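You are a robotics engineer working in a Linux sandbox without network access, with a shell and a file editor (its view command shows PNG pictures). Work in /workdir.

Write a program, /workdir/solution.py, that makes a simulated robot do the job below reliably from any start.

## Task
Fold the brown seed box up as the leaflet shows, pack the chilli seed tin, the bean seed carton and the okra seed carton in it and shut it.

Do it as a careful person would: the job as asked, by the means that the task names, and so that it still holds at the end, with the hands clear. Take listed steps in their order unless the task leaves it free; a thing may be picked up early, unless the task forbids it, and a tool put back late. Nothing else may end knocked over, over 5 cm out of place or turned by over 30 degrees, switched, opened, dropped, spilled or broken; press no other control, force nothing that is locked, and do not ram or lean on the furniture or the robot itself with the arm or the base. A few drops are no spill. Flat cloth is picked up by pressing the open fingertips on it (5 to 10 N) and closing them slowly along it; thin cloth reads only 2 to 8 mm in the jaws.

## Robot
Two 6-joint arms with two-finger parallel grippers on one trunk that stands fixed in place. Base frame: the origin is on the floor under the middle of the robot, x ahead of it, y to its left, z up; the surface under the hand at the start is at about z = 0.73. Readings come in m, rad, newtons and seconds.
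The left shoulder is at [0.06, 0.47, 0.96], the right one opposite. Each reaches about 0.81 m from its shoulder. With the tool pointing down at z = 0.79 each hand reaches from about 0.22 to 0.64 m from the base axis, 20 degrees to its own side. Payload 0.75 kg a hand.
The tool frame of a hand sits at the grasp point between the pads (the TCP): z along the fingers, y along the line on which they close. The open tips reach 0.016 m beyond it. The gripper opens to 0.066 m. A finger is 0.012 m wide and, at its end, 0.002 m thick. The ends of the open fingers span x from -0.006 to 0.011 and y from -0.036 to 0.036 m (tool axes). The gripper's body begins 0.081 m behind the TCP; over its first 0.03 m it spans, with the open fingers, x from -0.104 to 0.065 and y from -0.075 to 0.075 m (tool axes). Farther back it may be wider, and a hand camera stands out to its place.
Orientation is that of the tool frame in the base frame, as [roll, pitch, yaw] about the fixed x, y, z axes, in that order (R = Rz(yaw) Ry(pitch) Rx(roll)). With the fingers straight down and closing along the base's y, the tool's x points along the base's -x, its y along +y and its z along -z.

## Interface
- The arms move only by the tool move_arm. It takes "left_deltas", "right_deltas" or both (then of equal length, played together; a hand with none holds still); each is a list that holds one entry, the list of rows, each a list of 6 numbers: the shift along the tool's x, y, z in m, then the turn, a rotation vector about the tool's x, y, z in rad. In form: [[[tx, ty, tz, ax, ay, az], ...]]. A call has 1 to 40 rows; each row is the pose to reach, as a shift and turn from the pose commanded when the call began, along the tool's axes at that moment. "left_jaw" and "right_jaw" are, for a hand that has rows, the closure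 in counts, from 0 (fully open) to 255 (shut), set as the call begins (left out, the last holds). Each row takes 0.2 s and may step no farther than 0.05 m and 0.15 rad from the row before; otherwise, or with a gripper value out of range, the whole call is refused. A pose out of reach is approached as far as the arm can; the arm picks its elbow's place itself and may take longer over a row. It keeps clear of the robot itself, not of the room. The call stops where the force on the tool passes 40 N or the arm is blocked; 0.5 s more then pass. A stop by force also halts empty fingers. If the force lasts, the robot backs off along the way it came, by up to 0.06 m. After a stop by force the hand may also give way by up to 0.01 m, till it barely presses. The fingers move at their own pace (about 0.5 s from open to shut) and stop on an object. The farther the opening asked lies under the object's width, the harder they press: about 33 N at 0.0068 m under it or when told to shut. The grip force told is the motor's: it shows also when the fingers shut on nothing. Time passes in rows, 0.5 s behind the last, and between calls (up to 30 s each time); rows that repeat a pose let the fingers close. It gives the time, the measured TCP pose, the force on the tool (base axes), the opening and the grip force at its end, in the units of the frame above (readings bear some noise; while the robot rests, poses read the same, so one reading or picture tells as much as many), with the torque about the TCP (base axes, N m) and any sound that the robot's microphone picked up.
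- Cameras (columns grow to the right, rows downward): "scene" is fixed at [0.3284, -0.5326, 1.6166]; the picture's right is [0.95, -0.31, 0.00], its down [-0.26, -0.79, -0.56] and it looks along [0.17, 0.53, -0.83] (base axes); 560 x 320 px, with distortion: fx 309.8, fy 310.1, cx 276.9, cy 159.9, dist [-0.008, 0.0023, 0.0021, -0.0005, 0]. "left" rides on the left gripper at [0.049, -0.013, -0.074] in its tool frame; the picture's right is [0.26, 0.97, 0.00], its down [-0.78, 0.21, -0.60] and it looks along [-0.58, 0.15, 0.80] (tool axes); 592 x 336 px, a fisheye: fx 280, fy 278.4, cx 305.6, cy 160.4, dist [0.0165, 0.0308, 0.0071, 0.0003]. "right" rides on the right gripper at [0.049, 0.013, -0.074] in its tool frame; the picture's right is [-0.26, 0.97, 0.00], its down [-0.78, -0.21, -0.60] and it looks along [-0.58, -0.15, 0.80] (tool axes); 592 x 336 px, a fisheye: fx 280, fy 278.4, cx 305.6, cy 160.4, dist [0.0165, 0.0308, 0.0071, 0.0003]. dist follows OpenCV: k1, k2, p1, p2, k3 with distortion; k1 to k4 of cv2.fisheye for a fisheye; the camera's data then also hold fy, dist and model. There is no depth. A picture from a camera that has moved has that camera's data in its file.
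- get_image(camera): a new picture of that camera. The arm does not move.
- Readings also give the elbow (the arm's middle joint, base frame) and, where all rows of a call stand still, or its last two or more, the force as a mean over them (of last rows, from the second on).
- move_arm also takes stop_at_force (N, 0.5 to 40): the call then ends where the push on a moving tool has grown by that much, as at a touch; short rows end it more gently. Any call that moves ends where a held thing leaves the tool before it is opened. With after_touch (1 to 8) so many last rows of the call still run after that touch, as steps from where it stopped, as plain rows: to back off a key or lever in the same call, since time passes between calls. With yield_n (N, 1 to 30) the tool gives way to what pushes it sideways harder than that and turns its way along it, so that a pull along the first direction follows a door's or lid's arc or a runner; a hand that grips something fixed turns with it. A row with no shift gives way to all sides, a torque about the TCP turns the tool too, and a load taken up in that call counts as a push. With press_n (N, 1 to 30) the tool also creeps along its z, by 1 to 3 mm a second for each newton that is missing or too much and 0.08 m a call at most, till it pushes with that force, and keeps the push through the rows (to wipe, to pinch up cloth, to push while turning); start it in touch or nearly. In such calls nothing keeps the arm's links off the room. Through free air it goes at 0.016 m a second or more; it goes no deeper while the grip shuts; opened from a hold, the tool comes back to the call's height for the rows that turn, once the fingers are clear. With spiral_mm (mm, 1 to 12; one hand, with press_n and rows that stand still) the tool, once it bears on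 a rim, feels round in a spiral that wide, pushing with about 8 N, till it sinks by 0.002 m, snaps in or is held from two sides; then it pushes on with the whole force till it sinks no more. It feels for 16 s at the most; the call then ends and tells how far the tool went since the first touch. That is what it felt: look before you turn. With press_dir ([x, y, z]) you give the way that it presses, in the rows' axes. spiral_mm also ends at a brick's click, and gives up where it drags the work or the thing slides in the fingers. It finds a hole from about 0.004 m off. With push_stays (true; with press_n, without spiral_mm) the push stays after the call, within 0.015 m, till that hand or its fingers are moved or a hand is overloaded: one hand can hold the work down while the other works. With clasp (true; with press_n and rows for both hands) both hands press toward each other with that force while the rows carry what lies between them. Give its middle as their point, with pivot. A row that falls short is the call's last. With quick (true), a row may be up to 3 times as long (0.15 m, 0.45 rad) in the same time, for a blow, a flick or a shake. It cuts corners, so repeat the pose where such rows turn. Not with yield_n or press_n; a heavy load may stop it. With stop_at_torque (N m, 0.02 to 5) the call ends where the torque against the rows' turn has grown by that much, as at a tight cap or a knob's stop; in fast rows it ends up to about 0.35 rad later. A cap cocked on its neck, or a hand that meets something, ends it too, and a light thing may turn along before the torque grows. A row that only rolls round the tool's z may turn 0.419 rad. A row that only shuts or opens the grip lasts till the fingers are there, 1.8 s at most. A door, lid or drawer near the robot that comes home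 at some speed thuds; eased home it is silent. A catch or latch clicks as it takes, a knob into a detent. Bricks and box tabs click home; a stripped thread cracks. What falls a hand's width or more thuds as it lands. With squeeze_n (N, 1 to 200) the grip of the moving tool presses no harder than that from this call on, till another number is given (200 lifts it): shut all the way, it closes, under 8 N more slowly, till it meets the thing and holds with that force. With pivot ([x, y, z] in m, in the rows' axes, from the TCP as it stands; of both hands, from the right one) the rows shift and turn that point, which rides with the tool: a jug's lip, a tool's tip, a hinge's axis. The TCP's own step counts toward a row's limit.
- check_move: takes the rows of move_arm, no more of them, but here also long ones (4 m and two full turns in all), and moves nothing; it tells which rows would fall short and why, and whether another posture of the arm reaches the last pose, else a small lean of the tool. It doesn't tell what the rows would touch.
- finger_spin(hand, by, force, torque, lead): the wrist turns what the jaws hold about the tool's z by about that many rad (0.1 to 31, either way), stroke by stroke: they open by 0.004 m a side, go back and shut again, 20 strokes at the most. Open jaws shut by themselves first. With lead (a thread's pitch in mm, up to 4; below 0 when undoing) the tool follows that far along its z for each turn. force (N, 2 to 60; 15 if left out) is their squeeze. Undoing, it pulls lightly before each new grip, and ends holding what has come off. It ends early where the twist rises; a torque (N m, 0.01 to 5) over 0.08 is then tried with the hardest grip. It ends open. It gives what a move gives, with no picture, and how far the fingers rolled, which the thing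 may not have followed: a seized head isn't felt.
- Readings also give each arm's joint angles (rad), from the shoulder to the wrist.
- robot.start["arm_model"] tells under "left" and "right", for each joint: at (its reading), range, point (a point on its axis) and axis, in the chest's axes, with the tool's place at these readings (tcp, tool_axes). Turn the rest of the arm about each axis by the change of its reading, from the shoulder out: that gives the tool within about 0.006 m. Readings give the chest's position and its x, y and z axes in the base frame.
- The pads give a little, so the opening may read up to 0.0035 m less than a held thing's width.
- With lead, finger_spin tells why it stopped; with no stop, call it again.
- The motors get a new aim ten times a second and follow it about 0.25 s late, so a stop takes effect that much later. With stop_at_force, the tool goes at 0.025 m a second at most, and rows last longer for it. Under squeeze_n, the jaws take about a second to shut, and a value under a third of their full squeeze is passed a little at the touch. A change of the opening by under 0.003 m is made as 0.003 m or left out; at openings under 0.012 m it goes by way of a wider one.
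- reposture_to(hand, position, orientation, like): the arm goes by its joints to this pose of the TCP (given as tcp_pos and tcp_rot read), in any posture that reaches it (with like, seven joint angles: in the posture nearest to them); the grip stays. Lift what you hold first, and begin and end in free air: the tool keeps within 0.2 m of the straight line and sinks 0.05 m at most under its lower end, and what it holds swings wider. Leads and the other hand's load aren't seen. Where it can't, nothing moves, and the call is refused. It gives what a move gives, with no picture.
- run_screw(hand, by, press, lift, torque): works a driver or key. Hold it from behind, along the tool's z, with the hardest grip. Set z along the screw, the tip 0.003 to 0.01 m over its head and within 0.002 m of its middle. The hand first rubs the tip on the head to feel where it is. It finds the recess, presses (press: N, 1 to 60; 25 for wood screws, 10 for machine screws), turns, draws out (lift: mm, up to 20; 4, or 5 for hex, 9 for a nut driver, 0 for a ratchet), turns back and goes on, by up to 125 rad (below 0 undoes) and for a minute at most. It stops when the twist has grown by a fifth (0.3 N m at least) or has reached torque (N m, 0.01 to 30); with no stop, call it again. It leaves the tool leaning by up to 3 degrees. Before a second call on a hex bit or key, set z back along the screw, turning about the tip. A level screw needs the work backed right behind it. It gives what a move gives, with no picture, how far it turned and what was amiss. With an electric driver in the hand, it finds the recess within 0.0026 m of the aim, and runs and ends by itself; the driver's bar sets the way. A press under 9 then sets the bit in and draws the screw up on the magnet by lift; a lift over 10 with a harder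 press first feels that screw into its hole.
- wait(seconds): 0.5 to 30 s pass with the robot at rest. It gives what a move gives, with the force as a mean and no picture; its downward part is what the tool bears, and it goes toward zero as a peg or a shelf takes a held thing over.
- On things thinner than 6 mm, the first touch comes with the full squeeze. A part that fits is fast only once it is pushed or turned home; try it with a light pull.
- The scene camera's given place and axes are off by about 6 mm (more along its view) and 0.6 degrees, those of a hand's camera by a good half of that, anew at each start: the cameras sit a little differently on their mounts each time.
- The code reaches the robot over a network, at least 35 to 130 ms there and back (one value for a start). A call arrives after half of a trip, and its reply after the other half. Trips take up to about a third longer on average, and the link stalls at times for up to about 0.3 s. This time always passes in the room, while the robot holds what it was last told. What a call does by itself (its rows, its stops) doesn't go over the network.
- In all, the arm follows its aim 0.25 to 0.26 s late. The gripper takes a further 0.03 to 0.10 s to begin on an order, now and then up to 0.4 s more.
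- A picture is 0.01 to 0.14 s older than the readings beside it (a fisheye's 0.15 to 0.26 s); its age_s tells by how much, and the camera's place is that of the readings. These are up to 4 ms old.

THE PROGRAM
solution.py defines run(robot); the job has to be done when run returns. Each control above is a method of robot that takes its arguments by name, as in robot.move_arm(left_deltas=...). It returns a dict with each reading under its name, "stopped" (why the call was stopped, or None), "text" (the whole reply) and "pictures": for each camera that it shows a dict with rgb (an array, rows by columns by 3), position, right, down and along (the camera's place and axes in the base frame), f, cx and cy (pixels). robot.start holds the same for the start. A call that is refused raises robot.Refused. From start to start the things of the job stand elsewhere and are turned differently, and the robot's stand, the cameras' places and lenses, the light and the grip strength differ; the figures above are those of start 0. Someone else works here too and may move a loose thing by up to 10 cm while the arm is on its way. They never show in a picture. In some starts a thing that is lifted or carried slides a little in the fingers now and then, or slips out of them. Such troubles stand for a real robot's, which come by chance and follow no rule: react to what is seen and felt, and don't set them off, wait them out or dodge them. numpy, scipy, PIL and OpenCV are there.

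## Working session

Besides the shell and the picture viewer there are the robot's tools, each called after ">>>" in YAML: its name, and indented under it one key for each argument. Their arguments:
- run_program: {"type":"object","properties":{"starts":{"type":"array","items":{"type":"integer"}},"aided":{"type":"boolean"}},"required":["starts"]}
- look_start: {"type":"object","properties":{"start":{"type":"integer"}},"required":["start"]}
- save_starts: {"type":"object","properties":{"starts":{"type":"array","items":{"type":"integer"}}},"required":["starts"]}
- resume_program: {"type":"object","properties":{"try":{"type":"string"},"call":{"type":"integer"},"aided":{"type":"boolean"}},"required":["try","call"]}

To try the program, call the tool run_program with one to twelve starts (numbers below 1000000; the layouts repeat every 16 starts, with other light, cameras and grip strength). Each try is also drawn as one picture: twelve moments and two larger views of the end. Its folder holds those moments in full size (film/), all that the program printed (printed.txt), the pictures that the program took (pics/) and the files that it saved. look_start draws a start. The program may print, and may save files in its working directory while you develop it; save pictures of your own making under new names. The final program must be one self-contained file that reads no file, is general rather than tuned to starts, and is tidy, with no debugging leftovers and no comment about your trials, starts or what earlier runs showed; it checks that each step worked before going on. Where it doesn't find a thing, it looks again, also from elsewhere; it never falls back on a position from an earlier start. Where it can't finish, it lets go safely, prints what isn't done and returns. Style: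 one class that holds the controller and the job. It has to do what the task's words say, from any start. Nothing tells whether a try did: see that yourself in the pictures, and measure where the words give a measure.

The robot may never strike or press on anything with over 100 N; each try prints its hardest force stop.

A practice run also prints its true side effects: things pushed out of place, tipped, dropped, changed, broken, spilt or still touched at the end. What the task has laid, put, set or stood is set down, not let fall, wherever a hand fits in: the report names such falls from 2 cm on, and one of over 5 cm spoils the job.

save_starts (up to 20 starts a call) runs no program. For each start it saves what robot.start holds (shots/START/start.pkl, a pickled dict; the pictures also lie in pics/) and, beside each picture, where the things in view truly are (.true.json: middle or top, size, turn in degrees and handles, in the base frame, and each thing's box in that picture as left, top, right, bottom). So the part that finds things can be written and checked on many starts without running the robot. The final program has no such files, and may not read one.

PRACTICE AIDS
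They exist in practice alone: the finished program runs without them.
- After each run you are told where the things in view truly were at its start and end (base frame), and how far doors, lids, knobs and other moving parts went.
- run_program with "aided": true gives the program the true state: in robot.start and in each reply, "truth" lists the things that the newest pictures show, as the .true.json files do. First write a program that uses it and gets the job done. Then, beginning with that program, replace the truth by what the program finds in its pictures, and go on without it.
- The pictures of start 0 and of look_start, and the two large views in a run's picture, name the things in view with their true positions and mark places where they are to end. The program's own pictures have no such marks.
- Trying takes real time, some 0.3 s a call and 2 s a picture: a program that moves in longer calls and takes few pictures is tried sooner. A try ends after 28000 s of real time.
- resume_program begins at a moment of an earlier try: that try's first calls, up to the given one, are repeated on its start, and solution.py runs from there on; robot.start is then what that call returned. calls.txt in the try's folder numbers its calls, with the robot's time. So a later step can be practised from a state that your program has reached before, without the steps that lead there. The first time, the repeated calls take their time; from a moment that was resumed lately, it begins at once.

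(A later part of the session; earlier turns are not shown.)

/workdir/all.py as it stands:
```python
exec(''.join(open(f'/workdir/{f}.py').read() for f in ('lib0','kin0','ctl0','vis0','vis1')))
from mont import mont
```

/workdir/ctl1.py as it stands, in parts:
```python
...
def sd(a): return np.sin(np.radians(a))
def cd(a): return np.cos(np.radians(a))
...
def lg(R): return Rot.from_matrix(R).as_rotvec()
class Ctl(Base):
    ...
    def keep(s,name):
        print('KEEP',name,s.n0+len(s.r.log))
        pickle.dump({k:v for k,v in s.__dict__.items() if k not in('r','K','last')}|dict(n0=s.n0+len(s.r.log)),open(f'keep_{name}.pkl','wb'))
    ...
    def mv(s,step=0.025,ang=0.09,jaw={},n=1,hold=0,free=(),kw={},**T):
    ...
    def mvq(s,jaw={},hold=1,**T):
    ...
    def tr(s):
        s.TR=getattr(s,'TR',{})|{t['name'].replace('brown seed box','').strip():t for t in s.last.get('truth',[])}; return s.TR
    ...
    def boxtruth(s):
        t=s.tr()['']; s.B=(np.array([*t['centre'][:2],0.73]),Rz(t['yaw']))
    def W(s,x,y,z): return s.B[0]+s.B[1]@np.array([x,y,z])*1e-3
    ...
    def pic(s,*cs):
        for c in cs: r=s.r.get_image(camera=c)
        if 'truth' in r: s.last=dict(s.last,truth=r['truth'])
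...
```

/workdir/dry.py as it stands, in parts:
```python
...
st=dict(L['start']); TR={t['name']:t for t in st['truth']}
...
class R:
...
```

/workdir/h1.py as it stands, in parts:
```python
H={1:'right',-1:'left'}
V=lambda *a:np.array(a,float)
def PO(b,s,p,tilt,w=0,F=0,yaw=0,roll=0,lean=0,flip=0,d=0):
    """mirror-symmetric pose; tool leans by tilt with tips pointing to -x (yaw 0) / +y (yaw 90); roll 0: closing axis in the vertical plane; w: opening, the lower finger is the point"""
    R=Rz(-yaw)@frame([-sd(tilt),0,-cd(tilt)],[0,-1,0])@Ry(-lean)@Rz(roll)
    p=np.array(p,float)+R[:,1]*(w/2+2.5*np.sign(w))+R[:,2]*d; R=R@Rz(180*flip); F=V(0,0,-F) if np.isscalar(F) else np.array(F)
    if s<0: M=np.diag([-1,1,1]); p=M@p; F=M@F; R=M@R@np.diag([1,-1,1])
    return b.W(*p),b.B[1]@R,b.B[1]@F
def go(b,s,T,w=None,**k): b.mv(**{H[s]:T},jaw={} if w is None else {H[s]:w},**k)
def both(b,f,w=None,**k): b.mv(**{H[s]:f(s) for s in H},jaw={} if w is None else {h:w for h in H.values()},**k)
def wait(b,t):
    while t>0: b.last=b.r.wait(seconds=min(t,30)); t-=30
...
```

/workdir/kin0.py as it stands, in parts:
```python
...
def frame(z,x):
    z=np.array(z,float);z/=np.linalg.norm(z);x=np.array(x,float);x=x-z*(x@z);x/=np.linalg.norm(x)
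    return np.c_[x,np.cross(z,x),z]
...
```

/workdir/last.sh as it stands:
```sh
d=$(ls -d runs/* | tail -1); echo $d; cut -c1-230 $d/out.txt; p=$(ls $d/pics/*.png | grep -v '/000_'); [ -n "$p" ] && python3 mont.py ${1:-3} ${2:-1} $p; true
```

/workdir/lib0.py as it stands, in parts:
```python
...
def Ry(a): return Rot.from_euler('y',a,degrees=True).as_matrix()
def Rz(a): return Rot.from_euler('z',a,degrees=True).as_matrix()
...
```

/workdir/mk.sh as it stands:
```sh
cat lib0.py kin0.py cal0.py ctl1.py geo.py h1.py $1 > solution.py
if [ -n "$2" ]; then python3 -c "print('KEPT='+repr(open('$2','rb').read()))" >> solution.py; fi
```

```bash
cd /workdir && cat vis0.py vis1.py an4.py an5.py top.py mont.py tr.py; ls runs; ls runs/023_start14 runs/023_start14/pics; cat runs/023_start14/out.txt
```

```text
class Cam:
    def __init__(s,pic):
        s.rgb=np.asarray(pic['rgb']); s.p=np.array(pic['position'],float)
        s.R=Rot.from_matrix(np.c_[pic['right'],pic['down'],pic['along']]).as_matrix()
        s.f=np.array([pic['f'],pic.get('fy',pic['f'])]); s.c=np.array([pic['cx'],pic['cy']])
        s.k=np.array(pic.get('dist',[0]*5),float); s.fish=pic.get('model')=='fisheye'
    def proj(s,X,pose=None):
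        p,R=pose or (s.p,s.R)
        v=(np.asarray(X)-p)@R; k=s.k
        if s.fish:
            r=np.hypot(v[...,0],v[...,1])+1e-12; t=np.arctan2(r,v[...,2]); t2=t*t
            u=v[...,:2]*(t*(1+t2*(k[0]+t2*(k[1]+t2*(k[2]+t2*k[3]))))/r)[...,None]
        else:
            z=np.maximum(v[...,2],1e-3); x=v[...,0]/z;y=v[...,1]/z;r2=np.minimum(x*x+y*y,2); g=1+r2*(k[0]+r2*(k[1]+r2*k[4]))
            u=np.stack([x*g+2*k[2]*x*y+k[3]*(r2+2*x*x),y*g+k[2]*(r2+2*y*y)+2*k[3]*x*y],-1)
        return u*s.f+s.c
    def ray(s,uv):
        u=(np.asarray(uv,float)-s.c)/s.f; k=s.k
        if s.fish:
            d=np.linalg.norm(u,axis=-1)+1e-12; t=d.copy()
            for i in range(20): t2=t*t; t=d/(1+t2*(k[0]+t2*(k[1]+t2*(k[2]+t2*k[3]))))
            return np.concatenate([u*(np.sin(t)/d)[...,None],np.cos(t)[...,None]],-1)
        u=cv2.undistortPoints(u.reshape(-1,1,2),np.eye(3),k).reshape(u.shape)
        v=np.concatenate([u,np.ones_like(u[...,:1])],-1); return v/np.linalg.norm(v,axis=-1,keepdims=True)
def samp(im,uv):
    uv=np.asarray(uv,np.float32); sh=uv.shape[:-1]
    if uv.ndim!=3: uv=uv.reshape(-1,1,2) if uv.ndim==2 else uv.reshape(-1,uv.shape[-2],2)
    o=cv2.remap(im,np.clip(uv[...,0],-9,2000),np.clip(uv[...,1],-9,2000),cv2.INTER_LINEAR,borderValue=0)
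    return o.reshape(sh+im.shape[2:])
HALF=[(0,-171),(32,-171),None,(36,-173.6),(66,-173.6),None,(70,-171),(88.2,-171),(88.2,-128),None,(96,-126.7),(127.5,-126.7),(138.7,-106.5),(138.7,103),(127.5,124.6),(104,124.6),None,(106,135),(115.6,147.5),(126.3,170),(126.3,231),(89,245.7),None,(82,252.5),(70.5,292.5),(0,292.5)]
CREASES=[((91.5,-64),(91.5,64)),((0,71.5),(86,71.5)),((0,119.5),(82,119.5)),((0,253),(76,253)),((87,128),(87,240)),((97,68.2),(136,68.2)),((97,-67.6),(136,-67.6)),((0,-70.8),(26,-70.8))]
def model(step=6):
    P=[];N=[];K=[];model.seg=[]
    segs=[(a,b,0) for a,b in zip(HALF,HALF[1:]) if a and b]+[(a,b,1) for a,b in CREASES]
    for a,b,k in segs:
        a=np.array(a,float);b=np.array(b,float);L=np.linalg.norm(b-a);n=max(1,int(round(L/step)));d=(b-a)/L
        for t in (np.arange(n)+.5)/n:
            for s in (1,-1):
                p=a+(b-a)*t;P.append([p[0]*s,p[1],2.8]);N.append([d[1]*s,-d[0],0]);K.append(k);model.seg.append((*a,*b))
    return np.array(P)*1e-3,np.array(N),np.array(K)
def prep(c):
    im=cv2.GaussianBlur(c.rgb.astype(np.float32),(0,0),0.8)
    c.lum=im.mean(2); L=np.log(im+4); c.a=L[...,0]-L[...,2]; c.im=im
    ref=np.percentile(c.lum[:150],60)
    dark=cv2.morphologyEx((c.lum<0.55*ref).astype(np.uint8),cv2.MORPH_OPEN,np.ones((7,7)))
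    c.ok=1-cv2.dilate(dark,np.ones((5,5))).astype(np.float32)
def match(c,pose,P,N,K,rng):
    u=c.proj(P,pose); T=np.cross([0,0,1],N)
    t=c.proj(P+T*1e-3,pose)-u; m=c.proj(P+N*1e-3,pose)-u
    n=np.c_[t[:,1],-t[:,0]]/np.linalg.norm(t,axis=1)[:,None]; sc=(n*m).sum(1); n*=np.sign(sc)[:,None]; sc=np.abs(sc)
    w=6; o=np.arange(-rng-w,rng+w+1); G=u[:,None]+n[:,None]*o[None,:,None]
    A=samp(c.a,G); ok=samp(c.ok,G)>0.99; I=samp(c.im,G)
    idx=[];U=[];W=[]
    for i in np.where((ok.sum(1)>2*w)&(sc>0.25))[0]:
        if K[i]==0:
            ker=np.r_[np.ones(w),0,-np.ones(w)]/w
            s=np.correlate(A[i],ker)*(np.correlate(~ok[i],np.ones(2*w+1))==0); j=s.argmax()
            if s[j]<0.1: continue
            x=I[i,j:j+2*w+1]; out=x[-3:].mean(0); f=x[:,0]-x[:,2]*out[0]/out[2]; hi=f[:3].mean()
            if hi<8: continue
            d=np.clip(f[2:-2]/hi,0,1).sum()-.5+2-w+j-rng
            idx.append(i);U.append(u[i]+n[i]*d);W.append(1)
        elif rng<=8:
            hw=max(2.0,3.0*sc[i]); oo=np.arange(-int(rng+2*hw+1),int(rng+2*hw+1)+1); g=u[i]+n[i]*oo[:,None]
            g=g[None]+t[i]*np.linspace(-2.5,2.5,5)[:,None,None]
            if samp(c.ok,g).min()<.99: continue
            l=np.log(samp(c.lum,g).mean(0)); x=np.arange(-int(2*hw),int(2*hw)+1)/hw*1.4; ker=(x*x-1)*np.exp(-x*x/2); ker-=ker.mean(); ker/=np.abs(ker).sum()/2
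            s=np.correlate(l,ker); j=s.argmax()
            if s[j]<0.015 or j in (0,len(s)-1): continue
            d=j-(len(s)-1)/2+0.5*(s[j-1]-s[j+1])/(s[j-1]-2*s[j]+s[j+1])
            idx.append(i);U.append(u[i]+n[i]*d);W.append(1/max(1.2,0.5*sc[i]))
    return np.array(idx,int),np.array(U).reshape(-1,2),n[idx],np.array(W)
def perturb(pose,x,ctr):
    Q=Rot.from_rotvec(x[3:]).as_matrix(); return ctr+Q@(pose[0]-ctr)+x[:3],Q@pose[1]
def fitpose(c,pose0,ctr,P,N,K,sig=(0.01,0.06),x=None,rngs=(45,30,20,12,8,5,4)):
    x=np.zeros(6) if x is None else x; S=np.repeat(sig,3)
    for rng in rngs:
        i,U,n,W=match(c,perturb(pose0,x,ctr),P,N,K,rng)
        if len(i)<8: return None
        f=lambda x:((c.proj(P[i],perturb(pose0,x,ctr))-U)*n).sum(1)*W
        for it in range(5):
            r=f(x); J=np.array([(f(x+e*1e-5)-r)/1e-5 for e in np.eye(6)]).T
            k=max(0.8,rng/5); w=1/(1+(r/k)**2)/k**2
            H=J.T@(J*w[:,None])+np.diag(1/S**2)
            x=x-np.linalg.solve(H,J.T@(w*r)+x/S**2)
    return x,H,f(x),(i,U,n,W)
def boxpose(T):
    T={t['name'].replace('brown seed box','').strip():t for t in T}
    M={'':(0,0),'right front ear':(115.7,-97.3),'left front ear':(-115.7,-97.3),'right back ear':(115.7,95),'left back ear':(-115.7,95),'right side':(115.7,0),'left side':(-115.7,0),'lid':(0,186.2),'lid flap':(0,272.2),'front wall':(0,-95.7),'back wall':(0,95.7),'inner wall':(0,-150.1),'wall top':(0,-123.2),'right lid wing':(105.2,189.1),'left lid wing':(-105.2,189.1)}
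    a=np.array([complex(*M[n])*1e-3 for n in M if n in T]);b=np.array([complex(*T[n]['centre'][:2]) for n in M if n in T])
    r=((b-b.mean())*(a-a.mean()).conj()).sum(); r/=abs(r); o=b.mean()-r*a.mean()
    return np.array([o.real,o.imag,0.73]),Rz(np.degrees(np.angle(r)))
from all import *
from scipy.optimize import least_squares
F=pickle.load(open('fits.pkl','rb'))
def grav(K,q):
    t,_,J,P=K.fk(q,True)
    M=[(1,(P[1]+P[2])/2,0.8),(2,(P[2]+P[4])/2,0.74),(5,(P[4]+t)/2,0.75)]
    return np.array([sum(m*np.cross(c-P[j],[0,0,-9.81])@J[3:,j] for k,c,m in M if k>=j) for j in range(6)])
for (st,h),D in F.items():
    K=Kin(pickle.load(open(f'shots/{st}/start.pkl','rb'))['arm_model'][h])
    blocks={k:[] for k in ('joint','mount','base','grav','play')};Y=[];Wt=[]
    for d in D:
        q=q6(d['r'],h); p,R,J,_=K.fk(q,True); g=grav(K,q); dq=np.sign(q-q6(d['prev'],h))
        sk=lambda v:np.cross(np.eye(3),v).T
        blocks['joint'].append(J); blocks['grav'].append((J*g)[:,[1,2,3,4]]); blocks['play'].append(J*dq)
        blocks['mount'].append(np.block([[R,sk(p-d['cam'][0])@R],[R*0,R]]))
        blocks['base'].append(np.block([[np.eye(3),sk(p-K.pt[1])],[R*0,np.eye(3)]]))
        C=np.linalg.inv(d['H'])*2+np.diag([.3e-3]*3+[2e-3]*3)**2
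        Y.append(d['x']);Wt.append(np.linalg.cholesky(np.linalg.inv(C)).T)
    pr=dict(joint=[.04]*6,mount=[.003]*3+[.006]*3,base=[.005]*3+[.01]*3,grav=[.005,.005,.05,.05],play=[.01]*6)
    for use in (['joint','mount'],['joint','mount','base'],['joint','mount','base','grav'],['joint','mount','base','grav','play']):
        A=np.concatenate([blocks[u] for u in use],2); s=np.concatenate([pr[u] for u in use])
        AA=np.vstack([w@a for w,a in zip(Wt,A)]+[np.diag(1/s)]); yy=np.concatenate([w@y for w,y in zip(Wt,Y)]+[s*0])
        x=np.linalg.lstsq(AA,yy,rcond=None)[0]; r=np.array(Y)-A@x
        print(st,h,len(use),(np.median(np.abs(r),0)*1.48e3).round(1),'chi',((AA@x-yy)**2).sum().round(),(x*1e3).round(0 if len(use)<4 else 1) if len(use) in(2,5) else '')
        if len(use)==3: globals().setdefault('MO',{})[st,h]=(x[6:12],np.sqrt(np.diag(np.linalg.inv(AA.T@AA)))[6:12],x)
pickle.dump(MO,open('mounts.pkl','wb'))
from all import *
from scipy.optimize import least_squares
MO=pickle.load(open('mounts.pkl','rb'))
def fmodel(g):
    xa,xb,yi,zt,xc,yc,yo,xd,yd=g; P=[];T=[];S=[]
    for s in (1,-1):
        for a,b,n in (((xd,yd,-10),(xa,yo,zt),10),((xa,yi,zt),(xb,yi,zt),6),((xb,yi,zt),(xc,yc,-20),12)):
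            a=np.array(a)*[1,s,1];b=np.array(b)*[1,s,1]
            for t in np.linspace(.2,.8,n) if n==6 else np.linspace(.08,.92,n): P.append(a+(b-a)*t);T.append((b-a)/np.linalg.norm(b-a)*s)
    return np.array(P)*1e-3,np.array(T)
def mp(m0,x): return m0[0]+x[:3],Rot.from_rotvec(x[3:]).as_matrix()@m0[1]
def fmatch(c,pose,P,T,rng):
    u=c.proj(P,pose);t=c.proj(P+T*1e-3,pose)-u;n=np.c_[-t[:,1],t[:,0]]/np.linalg.norm(t,axis=1)[:,None]
    w=4;o=np.arange(-rng-w,rng+w+1);I=samp(c.lum,u[:,None]+n[:,None]*o[:,None]); U=[]
    for i,l in enumerate(I):
        s=np.correlate(np.log(l+5),np.r_[-np.ones(w),0,np.ones(w)]);j=s.argmax();x=l[j:j+2*w+1];d=np.maximum(np.diff(x),0)**2
        U.append(u[i]+n[i]*(j-rng-w+.5+(d*np.arange(2*w)).sum()/d.sum()))
    return np.array(U),n
g=np.array([7,-5,33,16,-15,33,35,17,43.]); D=[]
for i in range(16):
    s=pickle.load(open(f'shots/{i}/start.pkl','rb'))
    for h in ('left','right'):
        c=Cam(s['pictures'][h]);prep(c);p=np.array(s[h+'_tcp_pos']);R=Rot.from_euler('xyz',s[h+'_tcp_rot']).as_matrix()
        D.append(dict(k=(i,h),c=c,m0=(R.T@(c.p-p),R.T@c.R),x=np.zeros(6)))
for h in (0,1): print(np.mean([d['m0'][0] for d in D[h::2]],0)*1e3,Rot.from_matrix([d['m0'][1] for d in D[h::2]]).mean().as_rotvec())
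S=np.array([.0035]*3+[.005]*3)
for it,rng in enumerate((22,16,10,6,4,4)):
    P,T=fmodel(g)
    for d in D:
        d['U'],d['n']=fmatch(d['c'],mp(d['m0'],d['x']),P,T,rng)
    def res(d,x,P): return ((d['c'].proj(P,mp(d['m0'],x))-d['U'])*d['n']).sum(1)
    def f(v):
        P,T=fmodel(v[:9]); o=[]
        for j,d in enumerate(D):
            x=v[9+6*j:15+6*j]*S; r=res(d,x,P)*2; o+=[r/np.sqrt(1+np.abs(r)/(rng/4)),x/S]
            if d['k'] in MO: o.append((x-MO[d['k']][0])/MO[d['k']][1])
        return np.concatenate(o+[(v[:9]-[7,-5,33,16,-15,33,35,17,43.])/5])
    v=least_squares(f,np.r_[g,np.concatenate([d['x']/S for d in D])],max_nfev=8).x; g=v[:9]
    for j,d in enumerate(D): d['x']=v[9+6*j:15+6*j]*S
    print(g.round(2),np.median([np.median(np.abs(res(d,d['x'],fmodel(g)[0]))) for d in D]))
X=np.array([d['x'] for d in D])*1e3;print(X.mean(0),X.std(0))
P,T=fmodel(g)
for d in D:
    if d['k'] in MO:
        x=least_squares(lambda x:np.r_[res(d,x*S,P)*2,x],np.zeros(6),loss='soft_l1').x*S
        print(d['k'],(x*1e3).round(1),(MO[d['k']][0]*1e3).round(1))
from all import *
import sys
ims=[]
for i in map(int,sys.argv[1:]):
    s=pickle.load(open(f'shots/{i}/start.pkl','rb')); c=Cam(s['pictures']['scene'])
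    xs=np.arange(0.95,0.0,-0.003); ys=np.arange(0.6,-0.6,-0.003)
    X=np.stack(np.broadcast_arrays(xs[:,None],ys[None],0.73),-1)
    im=samp(c.rgb,c.proj(X))[...,::-1].copy()
    for x in (0.2,0.3,0.4,0.5,0.6,0.7,0.8):
        r=int((0.95-x)/0.003)
        for y in range(0,400,33): cv2.circle(im,(y+2,r),1,(0,0,255),-1)
        cv2.putText(im,str(x),(0,r),0,0.35,(0,0,255))
    cv2.putText(im,f'{i} {c.p.round(2)}',(5,14),0,0.45,(255,0,0)); ims.append(im)
cv2.imwrite('v/a.png',np.vstack([np.hstack(ims[i:i+4]) for i in range(0,len(ims),4)]))
import sys,glob,cv2,numpy as np
def mont(files,cols=2,sc=1.0,out='v/a.png',flip=False):
    ims=[]
    for f in files:
        im=cv2.imread(f) if isinstance(f,str) else f
        if flip and isinstance(f,str) and 'scene' not in f: im=im[::-1,::-1].copy()
        im=cv2.resize(im,(int(592*sc),int(336*sc)),interpolation=cv2.INTER_CUBIC if sc>1 else cv2.INTER_AREA)
        if isinstance(f,str): cv2.putText(im,f.split('/')[-1][:-4],(5,16),0,0.55,(0,0,255),1)
        ims.append(im)
    while len(ims)%cols: ims.append(ims[0]*0)
    cv2.imwrite(out,np.vstack([np.hstack(ims[i:i+cols]) for i in range(0,len(ims),cols)]))
if __name__=='__main__':
    mont(sys.argv[3:],int(sys.argv[1]),float(sys.argv[2]),flip=True)
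import json,pickle,numpy as np
def truth(i):
    T={}
    for c in ['scene','left','right']:
        for t in json.load(open(f'shots/{i}/pics/000_{c}.true.json'))['things']: T[t['name']]=t
    return T
002_start14
003_start0
004_start14
005_start12
005_start6
006_start14
007_start11
007_start12
007_start14
008_start14
009_start14
010_start14
011_start14
012_start14
013_start14
014_start14
015_start14
016_start14
017_start14
018_start14
019_start14
020_start14
021_start14
022_start14
023_start14
runs/023_start14:
calls.txt
film
film.png
keep_a.pkl
keep_b.pkl
log.pkl
out.txt
pics
printed.txt
solution.py

runs/023_start14/pics:
106_right.json
106_right.png
153_right.json
153_right.png
154_left.json
154_left.png
 rest #42 | box 0,0,2 y-88 t0 bw=-1 lbe=-1 lfe=-1 ls=82 l=1 rbe=-1 rfe=87 rlw=4 rs=80
 rest #50 | box -1,0,2 y-88 t0 bw=-1 lbe=-1 lfe=87 ls=80 l=1 rbe=-1 rfe=87 rlw=4 rs=80
 rest #58 | box 1,-0,2 y-88 t0 lbe=-1 lfe=87 ls=80 rbe=86 rfe=87 rlw=4 rs=82
 rest #66 | box 1,-0,2 y-89 t0 lbe=86 lfe=87 ls=81 rbe=86 rfe=87 rlw=4 rs=81
KEEP a 66
front wall 12 0 8 10 0.002: 0deg r23.8 z7.0 [ 3. -0. 12.] | 0deg r31.3 z7.2 [15. -3. 13.] | 9deg r33.6 z7.9 [ 11.  -6. -11.] | 0deg r45.5 z45.3 [ 1. -3. -8.] | 0deg r45.8 z57.3 [ 1. -2. -8.] | 
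   rest #74 | box 0,1,2 y-89 t0 iw=1 lbe=86 lfe=83 ls=81 rbe=86 rfe=87 rlw=4 rs=81
KEEP b 76
```

View /workdir/start0/pics/000_scene.png

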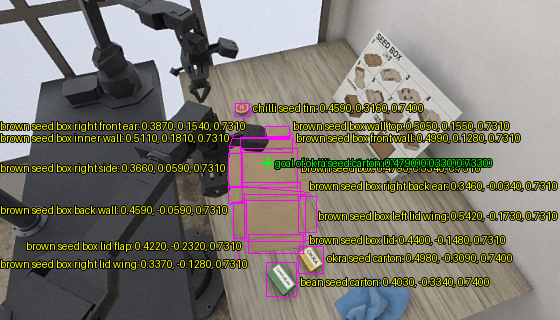

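View /workdir/runs/023_start14/film.png

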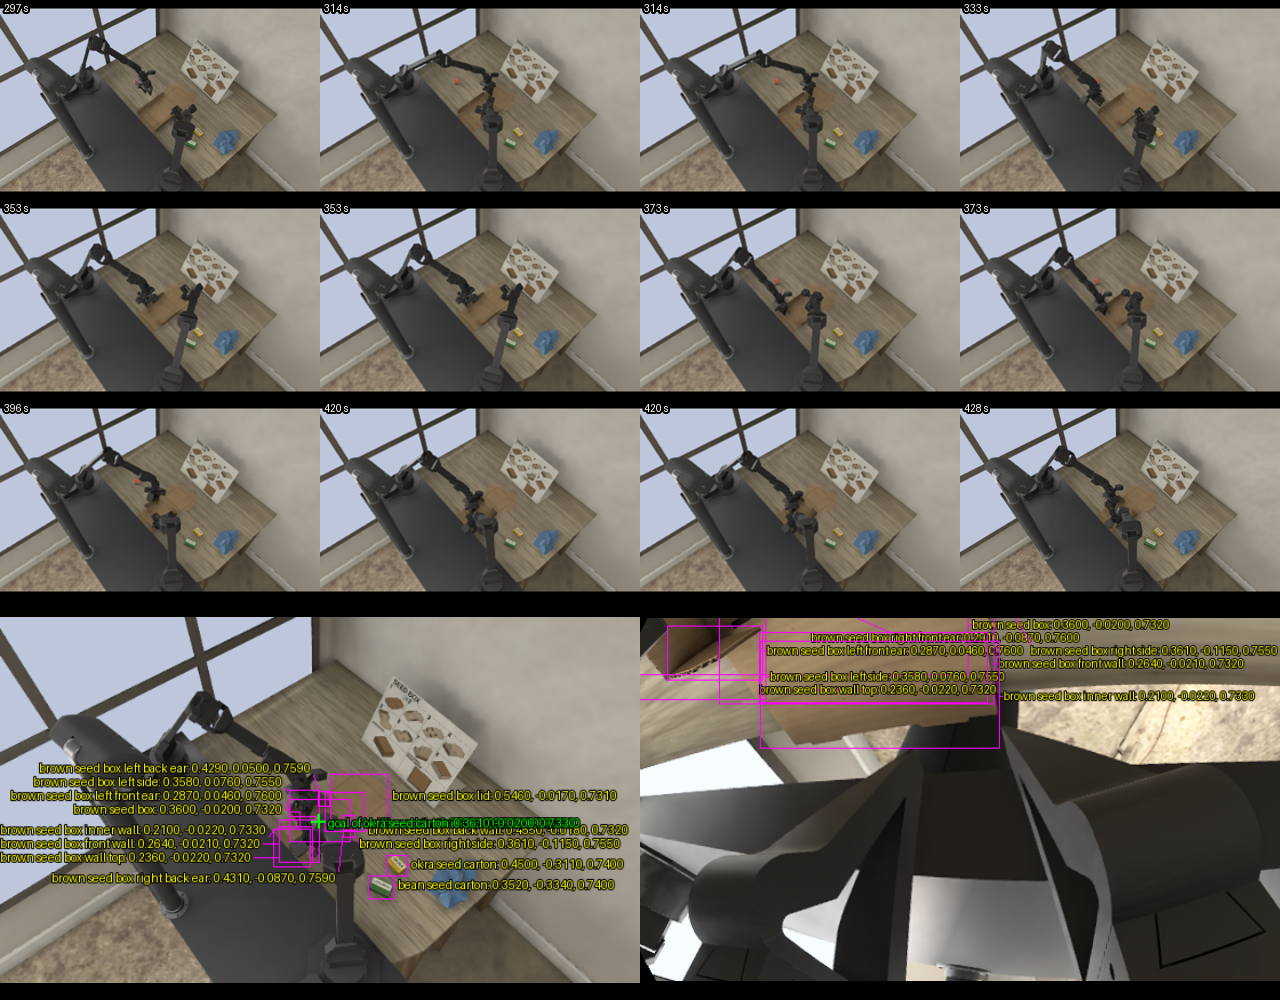

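```bash
cd /workdir && python3 top.py 0 1 2 3 4 5 6 7 8 9 10 11 12 13 14 15 && python3 - <<'E'
import pickle
L=pickle.load(open('runs/023_start14/log.pkl','rb'))
for t in L['log'][-1][2]['truth']: print(t)
E
```

```text
{'name': 'brown seed box', 'centre': [0.36, -0.02, 0.732], 'size': [0.183, 0.143, 0.003], 'yaw': -89.0, 'tilt': 0, 'foot_top_z': [0.73, 0.733]}
{'name': 'chilli seed tin', 'centre': [0.395, 0.308, 0.74], 'size': [0.051, 0.051, 0.02], 'yaw': -80.0, 'tilt': 0, 'foot_top_z': [0.73, 0.75]}
{'name': 'brown seed box inside', 'top': [0.361, -0.02, 0.733], 'size': [0.156, 0.106], 'yaw': -89.0}
{'name': 'bean seed carton', 'centre': [0.352, -0.334, 0.74], 'size': [0.075, 0.045, 0.02], 'yaw': -68.0, 'tilt': 0, 'foot_top_z': [0.73, 0.75]}
{'name': 'okra seed carton', 'centre': [0.45, -0.311, 0.74], 'size': [0.06, 0.04, 0.02], 'yaw': -93.0, 'tilt': 0, 'foot_top_z': [0.73, 0.75]}
{'name': 'brown seed box left front ear', 'centre': [0.287, 0.046, 0.76], 'handles': [[0.285, 0.022, 0.754]], 'moves': 'turns', 'axis': [0.0, 0.16, 0.99], 'pivot': [0.29, 0.075, 0.756], 'now': 83.1, 'shut_open': [90.0, 0.0]}
{'name': 'brown seed box right front ear', 'centre': [0.291, -0.087, 0.76], 'handles': [[0.289, -0.064, 0.759]], 'moves': 'turns', 'axis': [0.0, 0.15, -0.99], 'pivot': [0.293, -0.116, 0.756], 'now': 86.6, 'shut_open': [90.0, 0.0]}
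{'name': 'brown seed box front wall', 'centre': [0.264, -0.021, 0.732], 'moves': 'turns', 'axis': [-0.02, 1.0, 0.0], 'pivot': [0.288, -0.021, 0.731], 'now': 0.3, 'shut_open': [90.0, 0.0]}
{'name': 'brown seed box left side', 'centre': [0.358, 0.076, 0.755], 'moves': 'turns', 'axis': [1.0, 0.02, 0.0], 'pivot': [0.358, 0.072, 0.732], 'now': 80.7, 'shut_open': [90.0, 0.0]}
{'name': 'brown seed box wall top', 'centre': [0.236, -0.022, 0.732], 'moves': 'turns', 'axis': [-0.02, 1.0, 0.0], 'pivot': [0.24, -0.022, 0.732], 'now': 0.6, 'shut_open': [90.0, 0.0]}
{'name': 'brown seed box inner wall', 'centre': [0.21, -0.022, 0.733], 'handles': [[0.194, -0.022, 0.733]], 'moves': 'turns', 'axis': [-0.02, 1.0, 0.0], 'pivot': [0.233, -0.022, 0.732], 'now': 1.0, 'shut_open': [90.0, 0.0]}
{'name': 'brown seed box left back ear', 'centre': [0.429, 0.05, 0.759], 'handles': [[0.43, 0.028, 0.753]], 'moves': 'turns', 'axis': [0.0, -0.16, -0.99], 'pivot': [0.426, 0.077, 0.756], 'now': 86.2, 'shut_open': [90.0, 0.0]}
{'name': 'brown seed box right side', 'centre': [0.361, -0.115, 0.755], 'moves': 'turns', 'axis': [-1.0, -0.02, 0.0], 'pivot': [0.361, -0.111, 0.732], 'now': 81.4, 'shut_open': [90.0, 0.0]}
{'name': 'brown seed box back wall', 'centre': [0.455, -0.018, 0.732], 'moves': 'turns', 'axis': [0.02, -1.0, 0.0], 'pivot': [0.431, -0.019, 0.732], 'now': -0.0, 'shut_open': [90.0, 0.0]}
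{'name': 'brown seed box lid', 'centre': [0.546, -0.017, 0.731], 'moves': 'turns', 'axis': [0.02, -1.0, 0.0], 'pivot': [0.479, -0.018, 0.732], 'now': -0.0, 'shut_open': [90.0, 0.0]}
{'name': 'brown seed box left lid wing', 'centre': [0.547, 0.088, 0.732], 'handles': [[0.558, 0.102, 0.732]], 'moves': 'turns', 'axis': [1.0, 0.02, 0.0], 'pivot': [0.545, 0.07, 0.731], 'now': 0.5, 'shut_open': [90.0, 0.0]}
```

View /workdir/v/a.png

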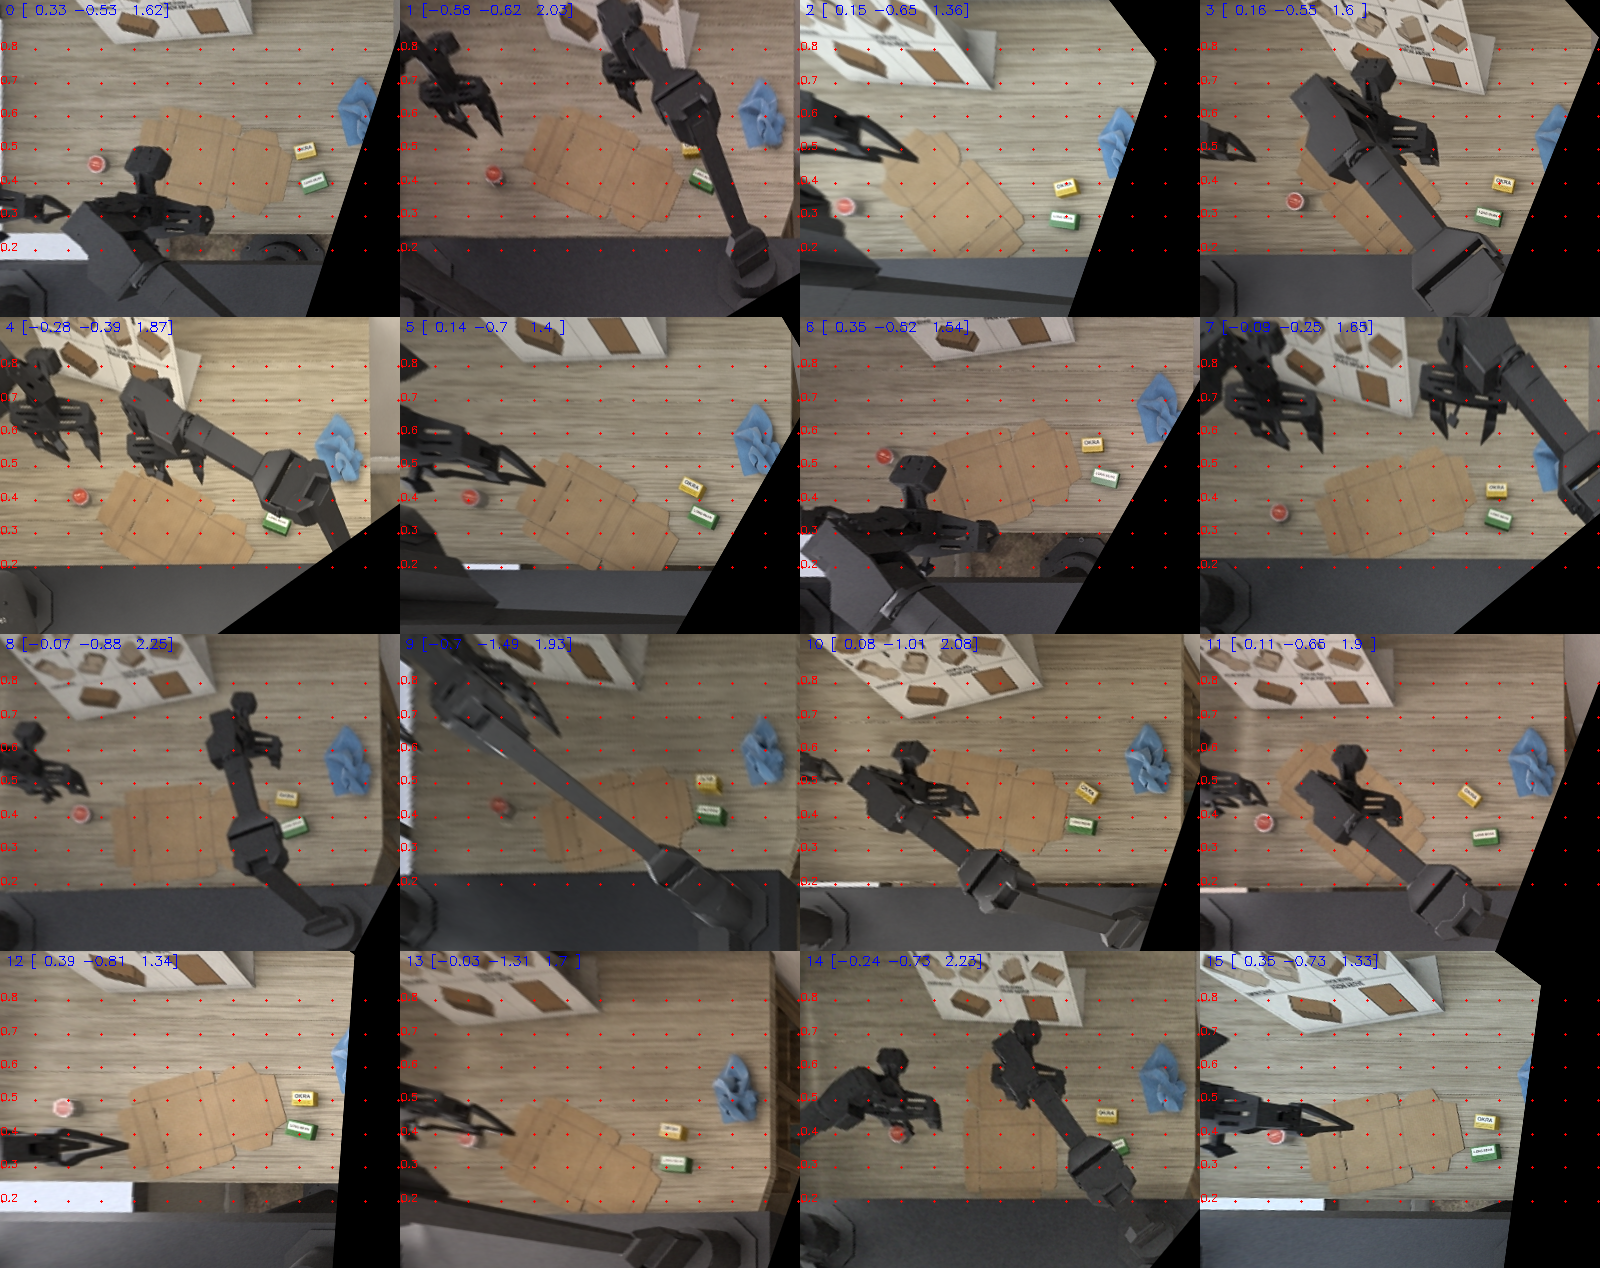

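```bash
cd /workdir && cat >> h1.py <<'E'
def MP(b,s,p,R,F=0):
    F=V(0,0,-F) if np.isscalar(F) else np.array(F); p=np.array(p,float)
    if s<0: M=np.diag([-1,1,1]); p=M@p; F=M@F; R=M@R@np.diag([1,-1,1])
    return b.W(*p),b.B[1]@R,b.B[1]@F
def slide(b,pts,goal,N=8):
    c0,R0=b.B; a0=np.degrees(lg(R0)[2]); da=(goal[2]-a0+180)%360-180; c1=V(*goal[:2],.73)
    O={s:frame([sd(8),s*sd(20),-cd(20)],[-1,0,0]) for s in H}
    X=lambda s,t,z:c0+(c1-c0)*t+Rz(a0+da*t)@V(*pts[s],z)*1e-3
    b.mvq(**{H[s]:(X(s,0,90),O[s]) for s in H},jaw={h:0 for h in H.values()})
    both(b,lambda s:(X(s,0,15),O[s]),free=True,hold=1)
    both(b,lambda s:[(X(s,0,3),O[s]),(X(s,0,3),O[s],N)],n=2)
    def Fv(s,t): v=X(s,t+.01,3)-X(s,t,3); return v/np.linalg.norm(v)*.4*N+V(0,0,-N)
    both(b,lambda s:[(X(s,t,3),O[s],Fv(s,t)) for t in np.linspace(0,1,11)]+[(X(s,1,3),O[s],Fv(s,1))],step=.008); b.st('slid','left','right')
    b.B=(c1,Rz(goal[2]))
    both(b,lambda s:[(X(s,1,3),O[s]),(X(s,1,8),O[s]),(X(s,1,90),O[s])],n=2); b.st('slide')
    if 'DRY' in globals(): b.tr()[''].update(centre=c1,yaw=goal[2])
    b.boxtruth()
def fork(b,s,p,n,tilt,yaw,w,F=0,flip=0):
    """lower finger's inner face at p, closing axis as near to n as can be"""
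    z=Rz(-yaw)@V(-sd(tilt),0,-cd(tilt)); y=-(n-z*(n@z)); y/=np.linalg.norm(y)
    return MP(b,s,p-y*w/2,np.c_[np.cross(y,z),y,z]@Rz(180*(1-flip)),F)
E
cat > e9.py <<'E'
def exp(b):
    b.boxtruth()
    b.mvq(**{H[s]:PO(b,s,(130,0,110),25)[:2] for s in H})
    slide(b,{-1:(-40,0),1:(50,170)},(0.37,0.05,-108))
    b.keep('a')
    s=-1;h=H[s];o=H[-s]
    G=lambda z,up=0:PO(b,-s,V(91.5,10,1.5+up)+Ry(9)@V(0,0,z),9)
    nn=lambda a:V(0,sd(a),cd(a))
    A=lambda a,x,dz=0,F=0,r=75:fork(b,s,V(x,-71.5-r*cd(a),1.5+r*sd(a))+nn(a)*dz,nn(a),40,0,30,nn(a)*F)
    b.mv(**{o:G(85),h:A(0,105,85)},jaw={o:25,h:30})
    b.mv(**{o:G(28),h:A(0,105,10)},free=True,hold=1)
    go(b,-s,G(28),0,n=4); go(b,-s,G(28,16),n=4); b.st('lifted',o); b.pic(h)
    go(b,s,[A(0,100,2),A(0,80,2)],n=3); b.st('under',h)
    go(b,-s,G(28,2),n=3); go(b,-s,[G(28,2),G(32),G(85)],20,n=3); b.st('let',h)
    Q=lambda z,F=0:PO(b,-s,(10,-15,z),20,0,F)
    go(b,-s,[Q(85),Q(15)],0,free=(o,),hold=1); go(b,-s,[Q(3),Q(3,18)],n=2); b.st('hold',h,o)
    go(b,s,[A(a,78,-5,4*(a/90)**.6) for a in range(10,51,5)]); b.st('50',h)
    go(b,s,[A(a,78,-4,4*(a/90)**.6) for a in range(55,101,5)]); b.st('100',h); wait(b,4); b.st('w',h)
    go(b,s,[A(a,78,-4) for a in range(95,49,-5)]+[A(50,110,-4),A(60,120,-4,r=120)]); b.st('rest',h,o); b.pic(h,'scene')
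    b.keep('b')
E
sh mk.sh e9.py runs/023_start14/keep_a.pkl && python3 dry.py runs/023_start14 32
```

```text
     r[f+:l f-:l] l[f+:b f-:b]
     r[f+:l f-:l] l[f+:b f+:ls f-:b f-:ls]
-- slid
     r[f+:l f-:l] l[f+:b f-:b]
-- slide
KEEP a 72
     r[f+:rs f-:rs]
     r[f+:rs f-:rs]
-- lifted
     l[f+:iw]
-- under
     r[f+:rs f-:rs]
-- let
     r[f+:b f-:b]
-- hold
     l[f+:iw]
-- 50
-- 100
-- w
-- rest
KEEP b 88
```

>>> resume_program:
  try: "runs/023_start14"
  call: 109
  aided: true

```text
start 14: the program ran to its end; ended at 426 s after 14 calls; force stops 0; side effects: seed box right side is still touched; picture: runs/024_start14/film.png
truly, at the start (base frame, m): brown seed box middle [0.358, -0.017, 0.731], turned -88.0 degrees; chilli seed tin middle [0.395, 0.308, 0.74], turned -80.0 degrees; brown seed box inside top [0.359, -0.017, 0.733], turned -88.0 degrees; bean seed carton middle [0.352, -0.334, 0.74], turned -68.0 degrees; okra seed carton middle [0.45, -0.311, 0.74], turned -93.0 degrees; brown seed box left front ear middle [0.257, 0.096, 0.731], turned to -0.0 degrees (shut 90.0, open 0.0); brown seed box front wall middle [0.262, -0.02, 0.731], turned to -0.0 degrees (shut 90.0, open 0.0); brown seed box left side middle [0.354, 0.099, 0.731], turned to 0.0 degrees (shut 90.0, open 0.0); brown seed box wall top middle [0.234, -0.021, 0.731], turned to -0.0 degrees (shut 90.0, open 0.0); brown seed box inner wall middle [0.208, -0.021, 0.731], turned to -0.0 degrees (shut 90.0, open 0.0); brown seed box left back ear middle [0.449, 0.101, 0.731], turned to 0.0 degrees (shut 90.0, open 0.0); brown seed box right side middle [0.361, -0.133, 0.731], turned to 0.0 degrees (shut 90.0, open 0.0); brown seed box back wall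 middle [0.453, -0.014, 0.731], turned to -0.0 degrees (shut 90.0, open 0.0); brown seed box right front ear middle [0.264, -0.135, 0.731], turned to -0.0 degrees (shut 90.0, open 0.0); brown seed box right back ear middle [0.456, -0.13, 0.731], turned to 0.0 degrees (shut 90.0, open 0.0); brown seed box left lid wing middle [0.544, 0.093, 0.731], turned to 0.0 degrees (shut 90.0, open 0.0)
truly, at the end (base frame, m): brown seed box middle [0.356, 0.023, 0.741], turned -99.0 degrees; chilli seed tin middle [0.395, 0.308, 0.74], turned -80.0 degrees; brown seed box inside top [0.358, 0.023, 0.742], turned -99.0 degrees; bean seed carton middle [0.352, -0.334, 0.74], turned -68.0 degrees; okra seed carton middle [0.45, -0.311, 0.74], turned -93.0 degrees; brown seed box right side middle [0.342, -0.07, 0.771], turned to 76.9 degrees (shut 90.0, open 0.0); brown seed box left front ear middle [0.299, 0.11, 0.769], turned to 86.3 degrees (shut 90.0, open 0.0); brown seed box right front ear middle [0.277, -0.031, 0.776], turned to 86.5 degrees (shut 90.0, open 0.0); brown seed box inner wall middle [0.208, 0.047, 0.741], turned to -0.0 degrees (shut 90.0, open 0.0); brown seed box wall top middle [0.235, 0.042, 0.741], turned to 0.3 degrees (shut 90.0, open 0.0); brown seed box front wall middle [0.262, 0.038, 0.741], turned to 0.0 degrees (shut 90.0, open 0.0); brown seed box back wall middle [0.451, 0.009, 0.74], turned to 0.2 degrees (shut 90.0, open 0.0); brown seed box left side middle [0.372, 0.125, 0.755], turned to 66.0 degrees (shut 90.0, open 0.0); brown seed box right lid wing middle [0.527, -0.109, 0.75], turned to 3.7 degrees (shut 90.0, open 0.0); brown seed box left back ear middle [0.438, 0.09, 0.768], turned to 86.0 degrees (shut 90.0, open 0.0); brown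 seed box lid middle [0.54, -0.005, 0.741], turned to 0.0 degrees (shut 90.0, open 0.0)
truly, parts that move: brown seed box left front ear turns from 90 (shut) to 0 (open) degrees: -0 at the start, -1.1 to 150.1 on the way, 86.3 at the end; brown seed box front wall turns from 90 (shut) to 0 (open) degrees: -0 at the start, -0 to 1 on the way, 0 at the end; brown seed box left side turns from 90 (shut) to 0 (open) degrees: 0 at the start, 0 to 81.8 on the way, 66 at the end; brown seed box wall top turns from 90 (shut) to 0 (open) degrees: -0 at the start, -0.1 to 0.3 on the way, 0.3 at the end; brown seed box inner wall turns from 90 (shut) to 0 (open) degrees: -0 at the start, -0 to -0 on the way, -0 at the end; brown seed box left back ear turns from 90 (shut) to 0 (open) degrees: 0 at the start, -1 to 149.4 on the way, 86 at the end; brown seed box right side turns from 90 (shut) to 0 (open) degrees: 0 at the start, 0 to 82.2 on the way, 76.9 at the end; brown seed box back wall turns from 90 (shut) to 0 (open) degrees: -0 at the start, -2.4 to 0.2 on the way, 0.2 at the end
```

```bash
cd /workdir && sh last.sh 3 0.9
```

```text
runs/024_start14
slid #71 | l -108.4,20.6,3.0 e -1,-5,0 F 10,4,1 w0.0 | r 34.5,152.6,3.1 e 2,-4,0 F -3,9,1 w0.0 | box -41,-2,1 y-99 t0 lbe=86 lfe=86 ls=65 rbe=86 rfe=86 rlw=4 rs=81
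slide #72 | box 30,-4,2 y-99 t0 lbe=86 lfe=86 ls=66 rbe=86 rfe=86 rlw=4 rs=81
KEEP a 72
lifted #76 | r 95.7,8.9,44.3 e -0,-1,-1 F 2,-0,-8 w1.9 | box 0,-1,10 y-99 t4 lbe=86 lfe=86 ls=66 rbe=86 rfe=86 rlw=4 rs=77
NOTE ["left hand out of reach, approached as far as the arm can: row 4 (row 4: the arm would meet the robot's body; short by 0.005 m and 0.0 rad)"]
abort #78 | l -88.9,-144.6,13.0 e 5,2,-8 F -7,-3,7 w30.0 | r 95.4,9.0,44.7 e -1,-1,-0 F 0,0,-8 w1.9 | box 0,-1,11 y-99 t4 lbe=86 lfe=86 ls=66 rbe=86 rfe=86 rlw=4 rs=77
Traceback (most recent call last):
  File "solution.py", line 190, in run
    try: exp(b)
         ~~~^^^
  File "solution.py", line 308, in exp
    go(b,s,[A(0,100,2),A(0,80,2)],n=3); b.st('under',h)
    ~~^^^^^^^^^^^^^^^^^^^^^^^^^^^^^^^^
  File "solution.py", line 242, in go
    def go(b,s,T,w=None,**k): b.mv(**{H[s]:T},jaw={} if w is None else {H[s]:w},**k)
                              ~~~~^^^^^^^^^^^^^^^^^^^^^^^^^^^^^^^^^^^^^^^^^^^^^^^^^^
  File "solution.py", line 151, in mv
    s.play({h:v+v[-1:]*hold for h,v in P.items()},jaw,free,**kw)
    ~~~~~~^^^^^^^^^^^^^^^^^^^^^^^^^^^^^^^^^^^^^^^^^^^^^^^^^^^^^^
SystemError
```

```bash
cd /workdir && python3 - <<'E'
s=open('h1.py').read()
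s=s.replace("def slide(b,pts,goal,N=8):","def slide(b,pts,goal,N=16):")
s=s.replace("""    both(b,lambda s:[(X(s,t,3),O[s],Fv(s,t)) for t in np.linspace(0,1,11)]+[(X(s,1,3),O[s],Fv(s,1))],step=.008); b.st('slid','left','right')
""","""    for t0 in (0,.25,.5,.75):
        both(b,lambda s:[(X(s,t,3),O[s],Fv(s,t)) for t in np.linspace(t0,t0+.25,4)],step=.008); b.boxtruth(); b.st('slid','left','right')
""")
open('h1.py','w').write(s)
E
sh mk.sh e9.py runs/023_start14/keep_a.pkl
```

```text
(no output)
```

>>> resume_program:
  try: "runs/023_start14"
  call: 109
  aided: true

```text
start 14: the program ran to its end; ended at 450 s after 25 calls; force stops 0; side effects: seed box is still touched; picture: runs/025_start14/film.png
truly, at the start (base frame, m): brown seed box middle [0.358, -0.017, 0.731], turned -88.0 degrees; chilli seed tin middle [0.395, 0.308, 0.74], turned -80.0 degrees; brown seed box inside top [0.359, -0.017, 0.733], turned -88.0 degrees; bean seed carton middle [0.352, -0.334, 0.74], turned -68.0 degrees; okra seed carton middle [0.45, -0.311, 0.74], turned -93.0 degrees; brown seed box left front ear middle [0.257, 0.096, 0.731], turned to -0.0 degrees (shut 90.0, open 0.0); brown seed box front wall middle [0.262, -0.02, 0.731], turned to -0.0 degrees (shut 90.0, open 0.0); brown seed box left side middle [0.354, 0.099, 0.731], turned to 0.0 degrees (shut 90.0, open 0.0); brown seed box wall top middle [0.234, -0.021, 0.731], turned to -0.0 degrees (shut 90.0, open 0.0); brown seed box inner wall middle [0.208, -0.021, 0.731], turned to -0.0 degrees (shut 90.0, open 0.0); brown seed box left back ear middle [0.449, 0.101, 0.731], turned to 0.0 degrees (shut 90.0, open 0.0); brown seed box right side middle [0.361, -0.133, 0.731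], turned to 0.0 degrees (shut 90.0, open 0.0); brown seed box back wall middle [0.453, -0.014, 0.731], turned to -0.0 degrees (shut 90.0, open 0.0); brown seed box right front ear middle [0.264, -0.135, 0.731], turned to -0.0 degrees (shut 90.0, open 0.0); brown seed box right back ear middle [0.456, -0.13, 0.731], turned to 0.0 degrees (shut 90.0, open 0.0); brown seed box left lid wing middle [0.544, 0.093, 0.731], turned to 0.0 degrees (shut 90.0, open 0.0)
truly, at the end (base frame, m): brown seed box middle [0.354, 0.029, 0.731], turned -99.0 degrees; chilli seed tin middle [0.395, 0.308, 0.74], turned -80.0 degrees; brown seed box inside top [0.356, 0.028, 0.733], turned -99.0 degrees; bean seed carton middle [0.352, -0.334, 0.74], turned -68.0 degrees; okra seed carton middle [0.45, -0.311, 0.74], turned -93.0 degrees; brown seed box right front ear middle [0.274, -0.025, 0.759], turned to 86.4 degrees (shut 90.0, open 0.0); brown seed box right side middle [0.339, -0.065, 0.755], turned to 81.7 degrees (shut 90.0, open 0.0); brown seed box front wall middle [0.26, 0.044, 0.732], turned to 0.2 degrees (shut 90.0, open 0.0); brown seed box right back ear middle [0.412, -0.05, 0.759], turned to 86.3 degrees (shut 90.0, open 0.0); brown seed box left front ear middle [0.297, 0.112, 0.764], turned to 86.3 degrees (shut 90.0, open 0.0); brown seed box wall top middle [0.233, 0.049, 0.732], turned to 0.3 degrees (shut 90.0, open 0.0); brown seed box back wall middle [0.449, 0.013, 0.731], turned to 0.0 degrees (shut 90.0, open 0.0); brown seed box left side middle [0.371, 0.127, 0.754], turned to 69.1 degrees (shut 90.0, open 0.0); brown seed box left back ear middle [0.436, 0.091, 0.763], turned to 86.0 degrees (shut 90.0, open 0.0); brown seed box inner wall middle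 [0.206, 0.053, 0.732], turned to -0.0 degrees (shut 90.0, open 0.0); brown seed box lid middle [0.538, -0.002, 0.731], turned to -0.0 degrees (shut 90.0, open 0.0)
truly, parts that move: brown seed box left front ear turns from 90 (shut) to 0 (open) degrees: -0 at the start, -0 to 86.6 on the way, 86.3 at the end; brown seed box front wall turns from 90 (shut) to 0 (open) degrees: -0 at the start, -0 to 0.4 on the way, 0.2 at the end; brown seed box left side turns from 90 (shut) to 0 (open) degrees: 0 at the start, 0 to 80.7 on the way, 69.1 at the end; brown seed box wall top turns from 90 (shut) to 0 (open) degrees: -0 at the start, -0 to 0.3 on the way, 0.3 at the end; brown seed box inner wall turns from 90 (shut) to 0 (open) degrees: -0 at the start, -0 to -0 on the way, -0 at the end; brown seed box left back ear turns from 90 (shut) to 0 (open) degrees: 0 at the start, 0 to 86.2 on the way, 86 at the end; brown seed box right side turns from 90 (shut) to 0 (open) degrees: 0 at the start, 0 to 81.7 on the way, 81.7 at the end; brown seed box back wall turns from 90 (shut) to 0 (open) degrees: -0 at the start, -0.4 to -0 on the way, 0 at the end
```

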